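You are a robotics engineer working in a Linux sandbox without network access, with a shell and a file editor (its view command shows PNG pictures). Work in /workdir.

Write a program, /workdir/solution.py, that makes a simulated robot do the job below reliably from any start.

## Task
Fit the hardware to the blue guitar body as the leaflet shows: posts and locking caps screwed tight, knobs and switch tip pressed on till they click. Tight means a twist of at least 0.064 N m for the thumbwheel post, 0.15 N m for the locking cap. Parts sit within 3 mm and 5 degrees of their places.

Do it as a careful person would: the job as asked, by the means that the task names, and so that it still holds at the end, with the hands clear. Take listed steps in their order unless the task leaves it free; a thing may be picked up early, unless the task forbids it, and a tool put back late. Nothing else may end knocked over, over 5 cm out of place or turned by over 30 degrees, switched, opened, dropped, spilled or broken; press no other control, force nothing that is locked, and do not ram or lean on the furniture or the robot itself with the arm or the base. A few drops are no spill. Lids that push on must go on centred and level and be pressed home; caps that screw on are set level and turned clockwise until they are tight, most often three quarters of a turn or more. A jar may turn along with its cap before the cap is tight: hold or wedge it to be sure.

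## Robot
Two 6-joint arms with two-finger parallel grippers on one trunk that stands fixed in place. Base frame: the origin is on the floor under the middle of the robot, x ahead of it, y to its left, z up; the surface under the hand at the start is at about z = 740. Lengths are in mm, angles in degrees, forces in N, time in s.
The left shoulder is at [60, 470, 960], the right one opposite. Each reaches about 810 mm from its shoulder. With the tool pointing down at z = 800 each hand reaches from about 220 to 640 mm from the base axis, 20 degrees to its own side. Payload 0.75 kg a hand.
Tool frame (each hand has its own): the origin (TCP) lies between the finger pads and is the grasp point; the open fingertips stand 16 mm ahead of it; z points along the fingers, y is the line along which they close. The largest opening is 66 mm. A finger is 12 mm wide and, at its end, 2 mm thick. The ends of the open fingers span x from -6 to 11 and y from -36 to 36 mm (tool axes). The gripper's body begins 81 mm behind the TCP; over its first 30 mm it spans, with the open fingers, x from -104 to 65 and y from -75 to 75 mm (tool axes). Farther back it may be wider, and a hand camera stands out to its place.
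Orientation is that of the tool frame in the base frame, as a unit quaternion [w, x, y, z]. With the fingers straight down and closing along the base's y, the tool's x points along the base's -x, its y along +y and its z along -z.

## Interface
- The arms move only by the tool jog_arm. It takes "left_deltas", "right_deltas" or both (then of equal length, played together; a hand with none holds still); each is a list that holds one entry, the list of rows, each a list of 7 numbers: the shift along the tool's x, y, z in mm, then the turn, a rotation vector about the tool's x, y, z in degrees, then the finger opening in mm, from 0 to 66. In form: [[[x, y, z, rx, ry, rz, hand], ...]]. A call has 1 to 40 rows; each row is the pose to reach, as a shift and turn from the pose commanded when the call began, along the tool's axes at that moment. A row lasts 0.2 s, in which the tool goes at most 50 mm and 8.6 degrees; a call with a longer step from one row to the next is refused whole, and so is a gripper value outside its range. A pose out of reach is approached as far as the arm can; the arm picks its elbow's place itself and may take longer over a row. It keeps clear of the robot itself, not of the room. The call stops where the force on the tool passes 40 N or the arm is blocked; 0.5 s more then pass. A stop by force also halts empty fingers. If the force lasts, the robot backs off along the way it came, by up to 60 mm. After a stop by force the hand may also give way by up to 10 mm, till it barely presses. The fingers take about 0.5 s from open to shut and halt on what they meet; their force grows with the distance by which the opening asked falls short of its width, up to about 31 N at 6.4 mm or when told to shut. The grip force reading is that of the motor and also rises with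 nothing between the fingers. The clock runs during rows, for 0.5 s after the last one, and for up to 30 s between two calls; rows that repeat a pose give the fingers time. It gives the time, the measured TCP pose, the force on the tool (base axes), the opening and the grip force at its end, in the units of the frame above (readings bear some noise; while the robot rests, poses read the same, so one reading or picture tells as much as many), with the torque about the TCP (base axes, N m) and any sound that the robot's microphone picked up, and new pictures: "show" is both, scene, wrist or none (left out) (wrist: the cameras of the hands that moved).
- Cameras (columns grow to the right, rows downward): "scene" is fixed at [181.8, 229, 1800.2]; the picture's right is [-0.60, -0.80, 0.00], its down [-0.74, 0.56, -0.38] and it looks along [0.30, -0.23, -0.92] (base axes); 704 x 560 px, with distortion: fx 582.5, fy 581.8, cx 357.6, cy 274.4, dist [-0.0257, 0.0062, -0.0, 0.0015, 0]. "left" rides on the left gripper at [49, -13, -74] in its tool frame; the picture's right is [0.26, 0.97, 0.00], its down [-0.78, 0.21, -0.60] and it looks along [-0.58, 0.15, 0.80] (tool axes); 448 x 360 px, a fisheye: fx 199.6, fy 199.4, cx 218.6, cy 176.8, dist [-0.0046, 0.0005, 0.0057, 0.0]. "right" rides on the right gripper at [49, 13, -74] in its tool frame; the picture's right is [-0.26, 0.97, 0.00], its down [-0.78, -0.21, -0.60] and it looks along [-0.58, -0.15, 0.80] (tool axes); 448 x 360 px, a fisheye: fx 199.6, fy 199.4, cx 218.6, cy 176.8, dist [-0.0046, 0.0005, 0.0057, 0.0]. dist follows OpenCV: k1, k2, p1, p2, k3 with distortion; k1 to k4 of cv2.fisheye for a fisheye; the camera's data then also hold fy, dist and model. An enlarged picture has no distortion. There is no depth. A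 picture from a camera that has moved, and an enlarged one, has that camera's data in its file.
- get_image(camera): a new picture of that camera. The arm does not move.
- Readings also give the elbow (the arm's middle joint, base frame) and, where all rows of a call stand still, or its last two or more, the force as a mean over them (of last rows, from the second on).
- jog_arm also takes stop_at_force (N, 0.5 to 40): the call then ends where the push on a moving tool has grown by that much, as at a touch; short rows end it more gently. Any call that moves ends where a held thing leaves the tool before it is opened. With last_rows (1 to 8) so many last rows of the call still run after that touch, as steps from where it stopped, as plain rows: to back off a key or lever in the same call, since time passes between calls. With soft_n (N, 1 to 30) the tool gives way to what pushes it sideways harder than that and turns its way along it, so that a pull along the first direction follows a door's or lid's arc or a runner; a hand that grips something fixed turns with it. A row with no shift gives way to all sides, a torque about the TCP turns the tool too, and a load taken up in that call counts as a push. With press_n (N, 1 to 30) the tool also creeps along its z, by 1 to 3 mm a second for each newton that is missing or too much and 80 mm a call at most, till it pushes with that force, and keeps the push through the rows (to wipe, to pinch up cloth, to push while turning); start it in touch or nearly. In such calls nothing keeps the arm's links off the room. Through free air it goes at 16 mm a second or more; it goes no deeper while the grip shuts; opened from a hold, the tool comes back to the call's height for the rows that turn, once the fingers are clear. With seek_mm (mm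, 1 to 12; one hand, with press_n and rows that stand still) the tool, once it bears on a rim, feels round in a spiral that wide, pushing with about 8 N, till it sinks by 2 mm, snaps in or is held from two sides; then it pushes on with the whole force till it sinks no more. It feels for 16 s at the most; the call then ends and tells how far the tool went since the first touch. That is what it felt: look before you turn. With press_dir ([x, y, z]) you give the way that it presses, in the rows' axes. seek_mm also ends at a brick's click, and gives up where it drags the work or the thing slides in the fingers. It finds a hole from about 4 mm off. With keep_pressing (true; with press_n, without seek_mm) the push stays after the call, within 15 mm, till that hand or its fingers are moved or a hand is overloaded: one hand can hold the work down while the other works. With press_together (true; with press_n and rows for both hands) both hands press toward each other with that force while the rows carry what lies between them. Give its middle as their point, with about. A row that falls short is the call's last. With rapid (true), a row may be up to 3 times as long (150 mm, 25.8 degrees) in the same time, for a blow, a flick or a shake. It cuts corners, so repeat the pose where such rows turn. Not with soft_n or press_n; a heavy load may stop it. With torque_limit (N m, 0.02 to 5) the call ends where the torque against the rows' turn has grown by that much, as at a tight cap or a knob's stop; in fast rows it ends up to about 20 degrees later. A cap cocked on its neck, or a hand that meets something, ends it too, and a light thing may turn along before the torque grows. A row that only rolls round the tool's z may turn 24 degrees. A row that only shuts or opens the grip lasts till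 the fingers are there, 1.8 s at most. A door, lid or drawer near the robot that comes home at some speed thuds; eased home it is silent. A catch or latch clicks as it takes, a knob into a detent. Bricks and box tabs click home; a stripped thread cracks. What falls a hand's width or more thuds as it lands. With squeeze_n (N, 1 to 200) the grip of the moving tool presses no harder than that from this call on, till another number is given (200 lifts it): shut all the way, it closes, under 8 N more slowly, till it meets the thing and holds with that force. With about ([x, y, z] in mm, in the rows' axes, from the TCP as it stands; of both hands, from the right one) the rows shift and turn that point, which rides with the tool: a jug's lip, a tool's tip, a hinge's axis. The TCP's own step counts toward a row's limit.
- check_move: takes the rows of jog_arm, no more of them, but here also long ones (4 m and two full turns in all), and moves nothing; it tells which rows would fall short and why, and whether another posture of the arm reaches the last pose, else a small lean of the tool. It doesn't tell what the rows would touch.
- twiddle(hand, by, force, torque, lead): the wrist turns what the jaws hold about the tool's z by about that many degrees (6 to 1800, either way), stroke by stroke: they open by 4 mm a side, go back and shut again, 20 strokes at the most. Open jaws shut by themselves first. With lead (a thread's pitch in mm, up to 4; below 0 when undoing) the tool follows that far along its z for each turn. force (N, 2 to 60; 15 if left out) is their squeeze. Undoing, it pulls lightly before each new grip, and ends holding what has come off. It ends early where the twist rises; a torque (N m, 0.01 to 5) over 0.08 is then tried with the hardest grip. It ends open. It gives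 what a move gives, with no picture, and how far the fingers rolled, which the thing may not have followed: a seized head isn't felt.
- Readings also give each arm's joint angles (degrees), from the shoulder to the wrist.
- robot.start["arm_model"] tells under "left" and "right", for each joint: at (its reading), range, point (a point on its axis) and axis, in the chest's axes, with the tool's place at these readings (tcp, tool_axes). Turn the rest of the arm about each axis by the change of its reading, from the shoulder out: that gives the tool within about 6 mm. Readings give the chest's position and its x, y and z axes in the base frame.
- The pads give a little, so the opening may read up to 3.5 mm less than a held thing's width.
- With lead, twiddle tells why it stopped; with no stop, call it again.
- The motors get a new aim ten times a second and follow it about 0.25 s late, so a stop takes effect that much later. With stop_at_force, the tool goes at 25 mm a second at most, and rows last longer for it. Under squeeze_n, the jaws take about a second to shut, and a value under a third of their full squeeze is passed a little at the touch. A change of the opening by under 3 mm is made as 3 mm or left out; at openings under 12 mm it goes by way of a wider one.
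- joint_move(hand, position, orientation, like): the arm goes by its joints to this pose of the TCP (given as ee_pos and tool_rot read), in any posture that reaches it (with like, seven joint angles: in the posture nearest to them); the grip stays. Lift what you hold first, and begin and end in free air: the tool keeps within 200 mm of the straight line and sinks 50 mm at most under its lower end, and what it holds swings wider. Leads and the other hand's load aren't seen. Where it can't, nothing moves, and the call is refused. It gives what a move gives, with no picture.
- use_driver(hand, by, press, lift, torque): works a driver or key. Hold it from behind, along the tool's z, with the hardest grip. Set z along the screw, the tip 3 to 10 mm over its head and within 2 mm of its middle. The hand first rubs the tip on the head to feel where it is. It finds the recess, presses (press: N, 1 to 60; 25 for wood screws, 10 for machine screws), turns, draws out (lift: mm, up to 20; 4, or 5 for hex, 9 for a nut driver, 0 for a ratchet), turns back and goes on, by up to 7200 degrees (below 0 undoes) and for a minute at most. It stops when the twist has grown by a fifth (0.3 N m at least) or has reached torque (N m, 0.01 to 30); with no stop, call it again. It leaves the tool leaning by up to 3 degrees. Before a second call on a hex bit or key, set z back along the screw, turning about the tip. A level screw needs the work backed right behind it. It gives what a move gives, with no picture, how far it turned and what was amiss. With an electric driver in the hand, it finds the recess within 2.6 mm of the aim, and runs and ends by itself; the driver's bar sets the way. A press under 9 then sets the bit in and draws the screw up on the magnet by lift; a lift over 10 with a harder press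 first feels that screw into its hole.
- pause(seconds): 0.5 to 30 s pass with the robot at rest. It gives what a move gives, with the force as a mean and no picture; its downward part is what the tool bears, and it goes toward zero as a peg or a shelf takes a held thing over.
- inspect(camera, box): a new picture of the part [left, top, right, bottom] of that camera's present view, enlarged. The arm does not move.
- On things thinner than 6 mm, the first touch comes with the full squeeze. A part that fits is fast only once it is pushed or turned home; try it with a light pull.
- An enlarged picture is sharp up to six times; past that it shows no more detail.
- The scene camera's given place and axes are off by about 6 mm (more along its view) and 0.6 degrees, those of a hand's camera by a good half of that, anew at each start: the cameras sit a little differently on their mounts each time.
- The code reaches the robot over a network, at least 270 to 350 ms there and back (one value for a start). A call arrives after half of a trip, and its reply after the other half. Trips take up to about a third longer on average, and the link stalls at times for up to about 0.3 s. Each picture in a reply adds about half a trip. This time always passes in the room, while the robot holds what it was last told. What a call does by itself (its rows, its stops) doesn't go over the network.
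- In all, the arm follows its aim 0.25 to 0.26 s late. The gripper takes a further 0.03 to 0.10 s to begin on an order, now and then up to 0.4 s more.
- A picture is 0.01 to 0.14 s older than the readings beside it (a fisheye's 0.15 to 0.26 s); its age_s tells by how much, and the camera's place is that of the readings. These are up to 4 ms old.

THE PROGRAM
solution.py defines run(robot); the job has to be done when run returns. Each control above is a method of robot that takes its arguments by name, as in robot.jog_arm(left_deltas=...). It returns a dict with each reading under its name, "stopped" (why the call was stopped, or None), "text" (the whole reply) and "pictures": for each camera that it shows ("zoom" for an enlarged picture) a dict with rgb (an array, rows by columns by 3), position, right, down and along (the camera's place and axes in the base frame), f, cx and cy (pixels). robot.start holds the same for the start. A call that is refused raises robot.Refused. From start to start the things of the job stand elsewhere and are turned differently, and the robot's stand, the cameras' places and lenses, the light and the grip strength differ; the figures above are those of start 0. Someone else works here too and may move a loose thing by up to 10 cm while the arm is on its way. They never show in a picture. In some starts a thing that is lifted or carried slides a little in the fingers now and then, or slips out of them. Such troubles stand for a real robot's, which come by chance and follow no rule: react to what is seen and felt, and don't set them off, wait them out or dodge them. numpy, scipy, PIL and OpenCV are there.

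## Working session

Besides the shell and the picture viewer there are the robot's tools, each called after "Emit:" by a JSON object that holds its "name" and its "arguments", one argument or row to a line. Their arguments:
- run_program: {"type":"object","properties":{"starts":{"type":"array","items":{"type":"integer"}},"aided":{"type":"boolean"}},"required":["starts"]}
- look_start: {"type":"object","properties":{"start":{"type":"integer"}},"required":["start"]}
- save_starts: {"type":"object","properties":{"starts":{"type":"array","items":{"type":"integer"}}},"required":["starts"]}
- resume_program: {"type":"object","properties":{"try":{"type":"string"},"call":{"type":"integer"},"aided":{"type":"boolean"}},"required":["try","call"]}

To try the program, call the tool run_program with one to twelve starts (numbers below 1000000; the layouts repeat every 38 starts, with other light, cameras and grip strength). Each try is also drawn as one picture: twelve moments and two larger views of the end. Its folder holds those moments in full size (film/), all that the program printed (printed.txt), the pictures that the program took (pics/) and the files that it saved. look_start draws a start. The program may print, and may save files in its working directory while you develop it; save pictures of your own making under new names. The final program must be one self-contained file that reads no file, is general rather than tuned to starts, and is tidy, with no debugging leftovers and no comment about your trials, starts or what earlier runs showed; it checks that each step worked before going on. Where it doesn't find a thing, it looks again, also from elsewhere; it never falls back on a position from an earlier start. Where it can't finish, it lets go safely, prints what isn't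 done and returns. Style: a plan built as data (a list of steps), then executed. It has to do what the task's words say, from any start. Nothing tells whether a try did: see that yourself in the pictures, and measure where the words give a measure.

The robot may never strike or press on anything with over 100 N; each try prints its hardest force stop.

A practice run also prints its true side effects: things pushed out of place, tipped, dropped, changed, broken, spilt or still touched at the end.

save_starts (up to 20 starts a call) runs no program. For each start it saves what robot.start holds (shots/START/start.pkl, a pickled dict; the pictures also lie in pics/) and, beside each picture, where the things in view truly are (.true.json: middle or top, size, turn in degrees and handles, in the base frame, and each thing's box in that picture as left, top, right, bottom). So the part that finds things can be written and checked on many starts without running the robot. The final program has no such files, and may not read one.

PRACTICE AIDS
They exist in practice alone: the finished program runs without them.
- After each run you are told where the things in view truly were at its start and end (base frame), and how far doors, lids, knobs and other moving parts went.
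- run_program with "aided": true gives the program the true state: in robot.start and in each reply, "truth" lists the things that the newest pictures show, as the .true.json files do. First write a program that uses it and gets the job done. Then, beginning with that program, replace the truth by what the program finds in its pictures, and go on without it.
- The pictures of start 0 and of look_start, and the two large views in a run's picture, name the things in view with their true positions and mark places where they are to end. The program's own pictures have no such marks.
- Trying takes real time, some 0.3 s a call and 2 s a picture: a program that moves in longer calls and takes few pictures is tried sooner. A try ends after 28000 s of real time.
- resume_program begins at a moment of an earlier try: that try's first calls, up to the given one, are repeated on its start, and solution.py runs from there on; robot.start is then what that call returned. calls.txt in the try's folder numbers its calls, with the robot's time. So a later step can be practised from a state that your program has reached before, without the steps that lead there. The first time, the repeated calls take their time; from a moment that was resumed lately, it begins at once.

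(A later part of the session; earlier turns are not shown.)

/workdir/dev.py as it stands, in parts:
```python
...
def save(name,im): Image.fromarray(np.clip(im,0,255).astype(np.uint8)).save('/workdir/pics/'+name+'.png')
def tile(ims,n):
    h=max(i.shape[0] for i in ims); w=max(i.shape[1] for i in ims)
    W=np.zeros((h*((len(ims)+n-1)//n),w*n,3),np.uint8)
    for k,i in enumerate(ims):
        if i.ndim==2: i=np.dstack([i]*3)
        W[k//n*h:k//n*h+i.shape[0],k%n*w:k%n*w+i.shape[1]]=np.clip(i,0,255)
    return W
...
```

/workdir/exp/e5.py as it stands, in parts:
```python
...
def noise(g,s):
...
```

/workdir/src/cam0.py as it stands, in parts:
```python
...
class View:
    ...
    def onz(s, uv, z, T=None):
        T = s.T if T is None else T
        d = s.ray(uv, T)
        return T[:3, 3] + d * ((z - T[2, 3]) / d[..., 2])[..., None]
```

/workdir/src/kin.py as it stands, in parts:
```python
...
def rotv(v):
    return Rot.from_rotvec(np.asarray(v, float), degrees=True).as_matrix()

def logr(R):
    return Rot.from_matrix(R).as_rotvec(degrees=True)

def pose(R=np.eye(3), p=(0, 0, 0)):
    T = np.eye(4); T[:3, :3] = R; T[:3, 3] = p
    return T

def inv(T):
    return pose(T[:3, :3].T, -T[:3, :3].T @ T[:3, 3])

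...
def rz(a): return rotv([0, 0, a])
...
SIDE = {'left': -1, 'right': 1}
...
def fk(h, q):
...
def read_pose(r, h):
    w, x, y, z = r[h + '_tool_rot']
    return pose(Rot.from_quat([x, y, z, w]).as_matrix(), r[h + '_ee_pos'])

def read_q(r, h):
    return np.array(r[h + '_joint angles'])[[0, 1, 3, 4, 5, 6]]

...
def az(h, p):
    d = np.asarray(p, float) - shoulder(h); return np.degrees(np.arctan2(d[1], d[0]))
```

```bash
cd /workdir && cat > v4.py <<'E'
from dev import *
log=pickle.load(open('runs/007_start1/log.pkl','rb'))
h='left'; ims=[]; P0=None
rows=[]
for n,k,r,t,cmd,tag in log:
    if n=='jog_arm': last=r
    if n!='inspect': continue
    v=View(r['pictures']['zoom']); im=v.rgb.astype(float)
    ims.append(v.rgb)
    # hole = dark blob near centre
    g=im.sum(2)/3; m=((im[...,2]-im[...,0])<35)|(g<70)
    n_,lab,st,cen=cv2.connectedComponentsWithStats(m.astype(np.uint8))
    c=[i for i in range(1,n_) if 800<st[i,4]<4000 and np.hypot(*(cen[i]-224))<70]
    if not c: print('none'); continue
    i=c[0]; rows.append((tag,cen[i],st[i,4],v,last,cmd[h],r))
save('a',tile(ims[::6],4))
a=az(h,[452,38,0]); Rz=rz(a)
for tag,cen,A,v,last,C,r in rows:
    P=v.onz(cen,790)
    M=np.array(last['left_ee_pos'])
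    if P0 is None: P0=P; M0=M; C0=C[:3,3]; V0=v.T[:3,3]
    print(tag,'cmd',(C[:3,3]-C0)@Rz,'read',(M-M0)@Rz,'cam',(v.T[:3,3]-V0)@Rz,'apparent',((P-P0)@Rz)[:2],A)
print({k:v for k,v in r.items() if k!='pictures'})
print({k:v for k,v in r['pictures']['zoom'].items() if k!='rgb'})
E
python v4.py
```

```text
tan cmd [0. 0. 0.] read [0. 0. 0.] cam [0. 0. 0.] apparent [0. 0.] 2271
tan cmd [0.  0.6 0. ] read [-0.07  0.07  0.  ] cam [-0.14 -0.01  0.1 ] apparent [-0.07 -0.09] 2269
tan cmd [0.  1.2 0. ] read [-1.16  0.65 -2.5 ] cam [-0.67  0.6  -2.1 ] apparent [ 0.13 -0.08] 2356
tan cmd [-0.   1.8  0. ] read [-1.24  0.72 -2.4 ] cam [-0.75  0.81 -2.  ] apparent [0.12 0.02] 2343
tan cmd [-0.   2.4  0. ] read [-1.31  0.79 -2.4 ] cam [-0.75  0.81 -1.9 ] apparent [ 0.18 -0.03] 2348
tan cmd [-0.  3.  0.] read [-1.37  2.06 -2.1 ] cam [-0.95  2.08 -1.7 ] apparent [-0.02 -0.01] 2359
tan cmd [-0.   3.6  0. ] read [-1.29  3.34 -2.2 ] cam [-0.93  3.14 -1.6 ] apparent [-0.02 -0.05] 2343
tan cmd [-0.  3.  0.] read [-1.51  3.4  -2.6 ] cam [-1.35  2.98 -2.6 ] apparent [-0.16 -0.24] 2320
tan cmd [-0.   2.4  0. ] read [-2.07  3.23 -3.1 ] cam [-1.49  2.97 -2.4 ] apparent [ 0.02 -0.26] 2335
tan cmd [-0.   1.8  0. ] read [-2.07  3.23 -3.  ] cam [-1.49  2.97 -2.3 ] apparent [ 0.02 -0.26] 2327
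tan cmd [0.  1.2 0. ] read [-2.42  3.14 -3.6 ] cam [-1.77  2.96 -2.8 ] apparent [-0.02 -0.24] 2337
tan cmd [0.  0.6 0. ] read [-2.38  2.43 -3.2 ] cam [-1.95  2.31 -2.5 ] apparent [-0.22 -0.22] 2383
tan cmd [0. 0. 0.] read [-2.3   2.22 -3.  ] cam [-1.95  2.31 -2.3 ] apparent [-0.2  -0.17] 2372
tan cmd [-0.  -0.6  0. ] read [-2.21  1.73 -3.  ] cam [-1.92  1.61 -2.1 ] apparent [-0.11 -0.14] 2339
tan cmd [-0.  -1.2  0. ] read [-2.2   1.59 -2.7 ] cam [-1.84  1.54 -1.9 ] apparent [-0.07 -0.16] 2345
tan cmd [-0.  -1.8  0. ] read [-2.31  0.88 -2.2 ] cam [-1.94  0.54 -1.8 ] apparent [-0.26 -0.49] 2314
tan cmd [-0.  -2.4  0. ] read [-2.13  0.04 -2.1 ] cam [-1.84 -0.09 -1.5 ] apparent [-0.14 -0.17] 2336
tan cmd [ 0. -3.  0.] read [-2.04 -0.17 -1.8 ] cam [-1.84 -0.09 -1.3 ] apparent [-0.2 -0.1] 2291
rad cmd [ 1.2 -0.6  0. ] read [-0.98 -0.33  2.  ] cam [-0.71 -0.03  2.5 ] apparent [-0.02 -0.02] 2206
rad cmd [ 2.4 -0.6  0. ] read [ 0.78 -0.03  6.3 ] cam [ 0.79 -0.17  8.2 ] apparent [ 0.32 -0.28] 2040
rad cmd [ 3.6 -0.6  0. ] read [ 2.13 -0.04  8.1 ] cam [ 1.56 -0.07  7.6 ] apparent [ 0.1  -0.18] 2068
rad cmd [ 4.8 -0.6  0. ] read [ 3.63 -0.32  7.4 ] cam [ 3.05 -0.06  7.5 ] apparent [ 0.08 -0.16] 2126
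rad cmd [ 6.  -0.6  0. ] read [4.67 0.09 8.1 ] cam [ 4.39 -0.07  7.6 ] apparent [ 0.18 -0.12] 2119
rad cmd [ 7.2 -0.6  0. ] read [6.51 0.03 7.1 ] cam [ 5.95 -0.14  7.2 ] apparent [ 0.36 -0.23] 2134
rad cmd [ 6.  -0.6  0. ] read [5.09 0.11 1.1 ] cam [4.95 0.1  1.2 ] apparent [0.07 0.09] 2294
rad cmd [ 4.8 -0.6  0. ] read [ 1.   -0.09 -9.3 ] cam [ 2.54  0.12 -7.8 ] apparent [0.16 0.27] 2603
rad cmd [ 3.6 -0.6  0. ] read [ 0.07 -0.07 -8.8 ] cam [ 1.26  0.2  -7.7 ] apparent [-0.08  0.33] 2603
rad cmd [ 2.4 -0.6  0. ] read [-1.12 -0.2  -8.5 ] cam [-0.14 -0.01 -7.4 ] apparent [-0.39  0.1 ] 2571
rad cmd [ 1.2 -0.6  0. ] read [-2.19 -0.04 -9.  ] cam [-1.14  0.09 -7.9 ] apparent [-0.28  0.16] 2559
rad cmd [-0.  -0.6  0. ] read [-3.4  -0.02 -9.7 ] cam [-2.12 -0.1  -8.3 ] apparent [-0.07 -0.04] 2564
rad cmd [-1.2 -0.6  0. ] read [-4.67 -0.09 -9.  ] cam [-3.25 -0.16 -7.6 ] apparent [ 0.07 -0.07] 2480
rad cmd [-2.4 -0.6  0. ] read [-5.31 -0.05 -8.8 ] cam [-4.1  -0.06 -7.8 ] apparent [ 0.21 -0.03] 2510
rad cmd [-3.6 -0.6  0. ] read [-6.66  0.1  -9.4 ] cam [-5.52 -0.13 -8.4 ] apparent [-0.25 -0.13] 2438
z cmd [-0.  -0.6  1.5] read [-2.4  -0.12  3.1 ] cam [-2.55  0.02  3.7 ] apparent [-0.08 -0.17] 2133
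z cmd [-0.  -0.6  3. ] read [-1.78  0.13  6.  ] cam [-1.91 -0.02  6.2 ] apparent [ 0.09 -0.31] 2076
z cmd [-0.  -0.6  4.5] read [-2.13  0.18  6.3 ] cam [-2.13  0.04  6.5 ] apparent [ 0.15 -0.3 ] 2068
z cmd [-0.  -0.6  6. ] read [-1.41 -0.07  9.6 ] cam [-1.61 -0.29  9.5 ] apparent [ 0.17 -0.69] 1965
z cmd [-0.  -0.6  7.5] read [-1.63 -0.01 10.1 ] cam [-1.63 -0.01 10.1 ] apparent [ 0.32 -0.45] 1947
z cmd [-0.  -0.6  9. ] read [-1.35  0.01 12.4 ] cam [-1.41 -0.07 12.4 ] apparent [ 0.36 -0.62] 1899
z cmd [-0.  -0.6  7.5] read [-1.2   0.01 12.5 ] cam [-1.27 -0.06 12.5 ] apparent [ 0.46 -0.61] 1893
z cmd [-0.  -0.6  6. ] read [-0.64  0.04 12.5 ] cam [-1.21  0.15 12.3 ] apparent [ 0.13 -0.38] 1918
z cmd [-0.  -0.6  4.5] read [ 0.13  0.15 11.4 ] cam [-0.71  0.11 11.  ] apparent [ 0.16 -0.37] 1952
z cmd [-0.  -0.6  3. ] read [ 0.42  0.16 11.  ] cam [-0.57  0.11 10.6 ] apparent [ 0.08 -0.36] 1960
z cmd [-0.  -0.6  1.5] read [-0.43  0.12  7.1 ] cam [-1.14  0.09  6.9 ] apparent [ 0.12 -0.38] 2055
z cmd [-0.  -0.6  0. ] read [-0.85  0.1   5.  ] cam [-1.22  0.29  4.9 ] apparent [ 0.19 -0.08] 2100
z cmd [-0.  -0.6 -1.5] read [-0.85  0.1   4.7 ] cam [-1.22  0.29  4.7 ] apparent [ 0.15 -0.03] 2100
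z cmd [-0.  -0.6 -3. ] read [-0.86  0.24  1.5 ] cam [-1.55 -0.08  1.4 ] apparent [ 0.03 -0.33] 2240
z cmd [-0.  -0.6 -4.5] read [-1.14  0.23  1.  ] cam [-1.63 -0.01  1.2 ] apparent [-0.06 -0.28] 2241
{'stopped': None, 'text': '2.57 times; it has an f, cx and cy of its own', '2.57 times; it has an f, cx and cy of its own': '', 'truth': [{'name': 'black humbucker pickup', 'centre': [686.0, 362.0, 759.0], 'size': [38.0, 70.0, 27.0], 'yaw': 101.0, 'tilt': 9, 'foot_top_z': [740.0, 778.0]}, {'name': 'pickup ring', 'centre': [673.0, 255.0, 751.0], 'size': [47.0, 90.0, 7.0], 'yaw': 82.0, 'tilt': 9, 'foot_top_z': [740.0, 762.0]}, {'name': 'cream humbucker pickup', 'centre': [532.0, 272.0, 762.0], 'size': [38.0, 70.0, 27.0], 'yaw': 50.0, 'tilt': 0, 'foot_top_z': [749.0, 776.0]}, {'name': 'pickup ring', 'centre': [441.0, 283.0, 752.0], 'size': [47.0, 90.0, 7.0], 'yaw': -171.0, 'tilt': 0, 'foot_top_z': [749.0, 756.0]}, {'name': 'guitar bridge', 'centre': [636.0, -276.0, 755.0], 'size': [16.0, 102.0, 12.0], 'yaw': -126.0, 'tilt': 0, 'foot_top_z': [749.0, 761.0]}, {'name': 'brass saddle', 'centre': [349.0, 397.0, 756.0], 'size': [6.0, 8.0, 14.0], 'yaw': 102.0, 'tilt': 0, 'foot_top_z': [749.0, 763.0]}, {'name': 'brass saddle', 'centre': [555.0, 341.0, 756.0], 'size': [6.0, 8.0, 14.0], 'yaw': -138.0, 'tilt': 0, 'foot_top_z': [749.0, 763.0]}, {'name': 'brass saddle', 'centre': [333.0, 260.0, 756.0], 'size': [6.0, 8.0, 14.0], 'yaw': 95.0, 'tilt': 0, 'foot_top_z': [749.0, 763.0]}, {'name': 'brass saddle', 'centre': [613.0, 332.0, 756.0], 'size': [6.0, 8.0, 14.0], 'yaw': -94.0, 'tilt': 0, 'foot_top_z': [749.0, 763.0]}, {'name': 'brass saddle', 'centre': [391.0, 292.0, 756.0], 'size': [6.0, 8.0, 14.0], 'yaw': 125.0, 'tilt': 0, 'foot_top_z': [749.0, 763.0]}, {'name': 'brass saddle', 'centre':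 [380.0, 395.0, 756.0], 'size': [6.0, 8.0, 14.0], 'yaw': -168.0, 'tilt': 0, 'foot_top_z': [749.0, 763.0]}, {'name': 'tailpiece', 'centre': [612.0, -364.0, 755.0], 'size': [18.0, 106.0, 13.0], 'yaw': 119.0, 'tilt': 0, 'foot_top_z': [749.0, 762.0]}, {'name': 'thumbwheel post', 'centre': [496.0, -355.0, 760.0], 'size': [22.0, 22.0, 27.0], 'yaw': 52.0, 'tilt': 90, 'foot_top_z': [749.0, 771.0]}, {'name': 'locking cap', 'centre': [385.0, -269.0, 755.0], 'size': [20.0, 20.0, 12.0], 'yaw': -153.0, 'tilt': 0, 'foot_top_z': [749.0, 761.0]}, {'name': 'thumbwheel post', 'centre': [517.0, -281.0, 760.0], 'size': [22.0, 22.0, 27.0], 'yaw': -17.0, 'tilt': 90, 'foot_top_z': [749.0, 771.0]}, {'name': 'locking cap', 'centre': [414.0, -433.0, 755.0], 'size': [20.0, 20.0, 12.0], 'yaw': -66.0, 'tilt': 0, 'foot_top_z': [749.0, 761.0]}]}
{'position': array([412.1,  61.9, 914. ]), 'right': array([ 0.57,  0.82, -0.04]), 'down': array([ 0.66, -0.43,  0.62]), 'along': array([ 0.49, -0.38, -0.78]), 'f': 512.6, 'cx': 217.4, 'cy': 364.4, 'age_s': 0.246}
```

View /workdir/pics/a.png

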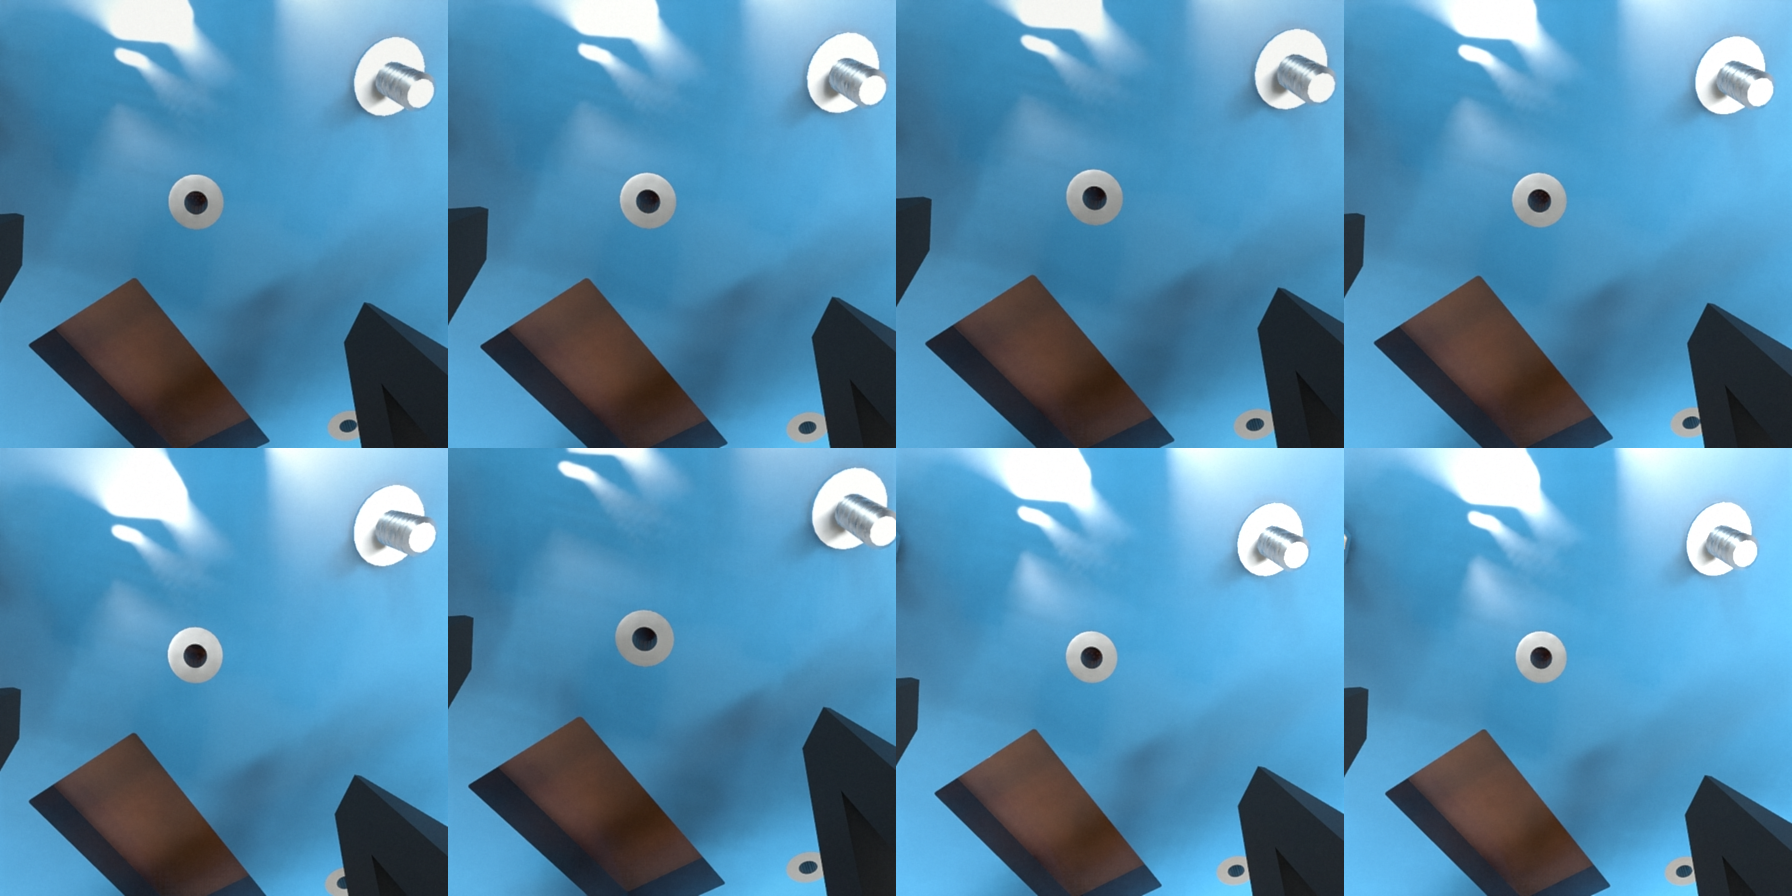

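```bash
cd /workdir
cat > v5.py <<'E'
from dev import *
for name,S in (('a',(4,19)),('b',(10,8))):
    ims=[]
    for s in S:
        log=pickle.load(open(f'runs/007_start{s}/log.pkl','rb'))
        z=[(k['camera'],r['pictures']['zoom']) for n,k,r,t,cmd,tag in log if n=='inspect' and tag=='survey']
        for h in SIDE: ims+=[p['rgb'] for c,p in z if c==h]
    save(name,tile(ims,4))
print({k:v for k,v in z[0][1].items() if k!='rgb'})
E
python v5.py
```

```text
{'position': array([234.3, 231.4, 989.7]), 'right': array([0.15, 0.99, 0.05]), 'down': array([ 0.88, -0.15,  0.45]), 'along': array([ 0.45, -0.02, -0.89]), 'f': 219.5, 'cx': 209.3, 'cy': 382.5, 'age_s': 0.204}
```

View /workdir/pics/a.png

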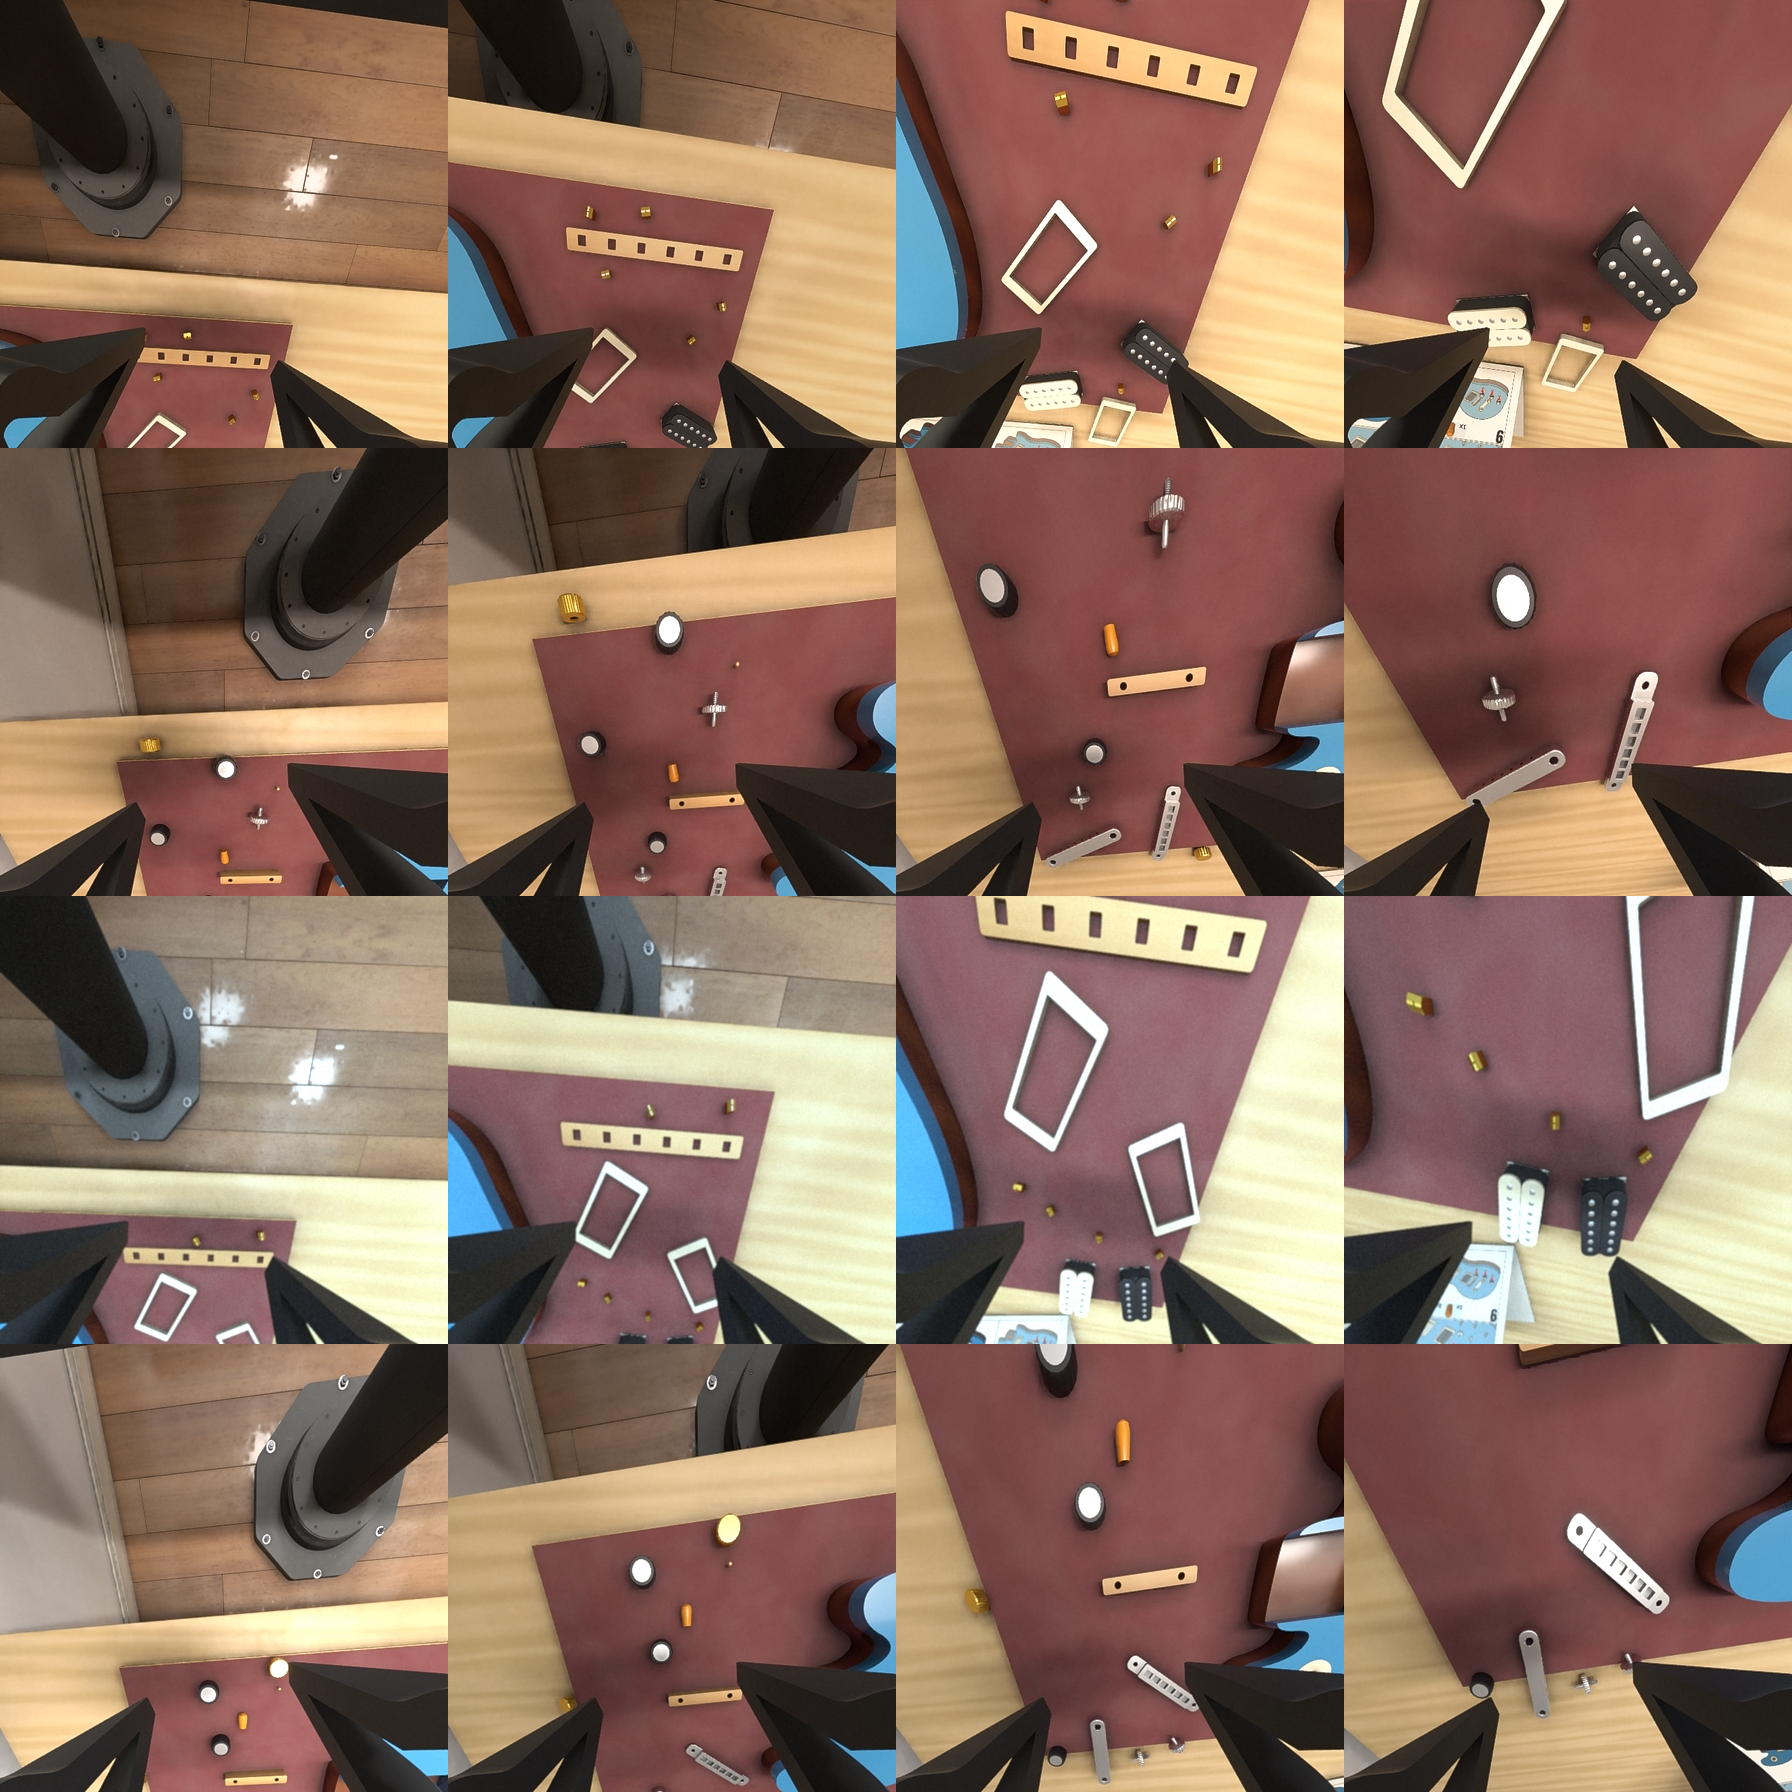

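```bash
cd /workdir && cat > v6.py <<'E'
from dev import *
from scipy.optimize import least_squares
for s in (2,19):
    log=pickle.load(open(f'runs/007_start{s}/log.pkl','rb'))
    if s==2:
        t0=0
        for n,k,r,t,cmd,tag in log[1:20]:
            print(n,len(k.get('left_deltas',k.get('right_deltas',[[]]))[0]),len(r.get('pictures',{})),r.get('time'),round(t,1),end=' | ')
        print(sum(e[3] for e in log))
    for h in SIDE:
        D=[(read_pose(r,h),View(r['pictures'][h]).T,fk(h,read_q(r,h))) for n,k,r,t,cmd,tag in log if h in r.get('pictures',{})]
        def f(x,use):
            E=pose(rotv(x[3:6]*use),x[:3]); X=pose(rotv(x[9:]),x[6:9])
            return np.concatenate([np.r_[(E@M@X-C)[:3,3],logr((E@M@X)[:3,:3]@C[:3,:3].T)*2] for M,C,_ in D]+[x[3:6]*1e-3])
        X0=inv(D[0][0])@D[0][1]
        for use in (0,1):
            r=least_squares(f,np.r_[np.zeros(6),X0[:3,3],logr(X0[:3,:3])],args=(use,))
            print(s,h,r.x,r.fun[:-3].reshape(-1,6).std(0))
        print('fk-read',np.array([(F-M)[:3,3] for M,C,F in D]).mean(0),np.array([(F-M)[:3,3] for M,C,F in D]).std(0),log[0][2]['chest position'],log[0][2]['chest axes'])
np.set_printoptions(precision=5)
print(log[3][2]['pictures']['zoom']['right'],log[1][2]['left_tool_rot'])
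log=pickle.load(open(f'runs/007_start0/log.pkl','rb')); print(np.round([e[3] for e in log[1:30]],1))
E
python v6.py
```

```text
jog_arm 8 2 2.4 7.2 | inspect 0 1 None 3.4 | inspect 0 1 None 2.6 | jog_arm 4 2 5.2 7.9 | inspect 0 1 None 5.0 | inspect 0 1 None 3.1 | jog_arm 5 2 8.2 7.4 | inspect 0 1 None 3.7 | inspect 0 1 None 2.6 | jog_arm 4 2 11.0 5.6 | inspect 0 1 None 4.2 | inspect 0 1 None 2.6 | jog_arm 9 0 14.8 2.9 | jog_arm 9 1 17.4 5.8 | inspect 0 1 None 3.5 | jog_arm 3 0 19.8 1.9 | inspect 0 1 None 1.9 | jog_arm 12 1 23.5 5.8 | jog_arm 12 1 26.9 7.7 | 238.32367539405823
2 left [ -0.01   0.14  -0.32  -0.    -0.    -0.    48.53 -12.74 -73.81 -31.13 -23.97  72.42] [0.11 0.17 0.08 0.08 0.08 0.07]
2 left [ -0.21  -0.31  -0.23  -0.02   0.01   0.    48.54 -12.74 -73.85 -31.15 -23.96  72.43] [0.11 0.17 0.07 0.07 0.09 0.06]
fk-read [-0.05 -0.   -0.02] [0.29 0.28 0.3 ] [0.1, 0.1, 959.9] [[1.0, 0.0, 0.0], [0.0, 1.0, 0.0], [0.0, 0.0, 1.0]]
2 right [  0.95  -0.59  -0.1   -0.     0.    -0.    48.66  12.87 -73.79 -25.68 -33.36 100.77] [0.11 0.14 0.13 0.08 0.09 0.08]
2 right [  0.27  -1.     0.14  -0.03   0.04  -0.01  48.66  12.86 -73.72 -25.71 -33.37 100.76] [0.1  0.12 0.11 0.09 0.07 0.08]
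fk-read [ 0.08 -0.03  0.11] [0.24 0.25 0.24] [0.1, 0.1, 959.9] [[1.0, 0.0, 0.0], [0.0, 1.0, 0.0], [0.0, 0.0, 1.0]]
19 left [  0.21  -0.08  -0.35  -0.    -0.     0.    48.61 -12.85 -73.91 -31.23 -23.93  72.48] [0.11 0.16 0.11 0.1  0.11 0.11]
19 left [  0.03   1.04  -0.31   0.07   0.01   0.01  48.6  -12.83 -73.8  -31.21 -23.97  72.47] [0.11 0.14 0.15 0.07 0.09 0.1 ]
fk-read [-0.02  0.07 -0.08] [0.24 0.24 0.38] [0.0, 0.1, 959.9] [[1.0, 0.0, 0.0], [0.0, 1.0, 0.0], [0.0, 0.0, 1.0]]
19 right [ -0.5   -0.89  -0.18   0.    -0.     0.    48.65  12.87 -73.81 -25.78 -33.36 100.86] [0.17 0.14 0.1  0.1  0.11 0.1 ]
19 right [ -0.52  -0.31  -0.06   0.04  -0.     0.02  48.66  12.89 -73.84 -25.75 -33.38 100.86] [0.17 0.13 0.16 0.07 0.1  0.09]
fk-read [-0.07 -0.03 -0.06] [0.16 0.29 0.33] [0.0, 0.1, 959.9] [[1.0, 0.0, 0.0], [0.0, 1.0, 0.0], [0.0, 0.0, 1.0]]
[ 0.1245  0.9915 -0.0382] [-0.094, 0.129, 0.987, 0.011]
[4.  1.9 1.7 2.7 1.6 1.3 1.1 1.  3.1 1.1 1.2 1.2 2.  2.9 1.2 2.1 3.  3.8 2.9 2.9 4.9 3.  2.7 4.5 1.  1.1 1.1 3.2 1.3]
```

```bash
cd /workdir && cat > v7.py <<'E'
from dev import *
log=pickle.load(open(f'runs/007_start2/log.pkl','rb'))
ims=[r['pictures'][list(r['pictures'])[0]]['rgb'] for n,k,r,t,cmd,tag in log if tag=='cal' and r.get('pictures')]
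fi=[r['pictures']['zoom']['rgb'] for n,k,r,t,cmd,tag in log if tag=='fing' and r.get('pictures')]
save('a',np.vstack([tile(ims[:8],4),tile(fi,4)]))
E
python v7.py
```

```text
(no output)
```

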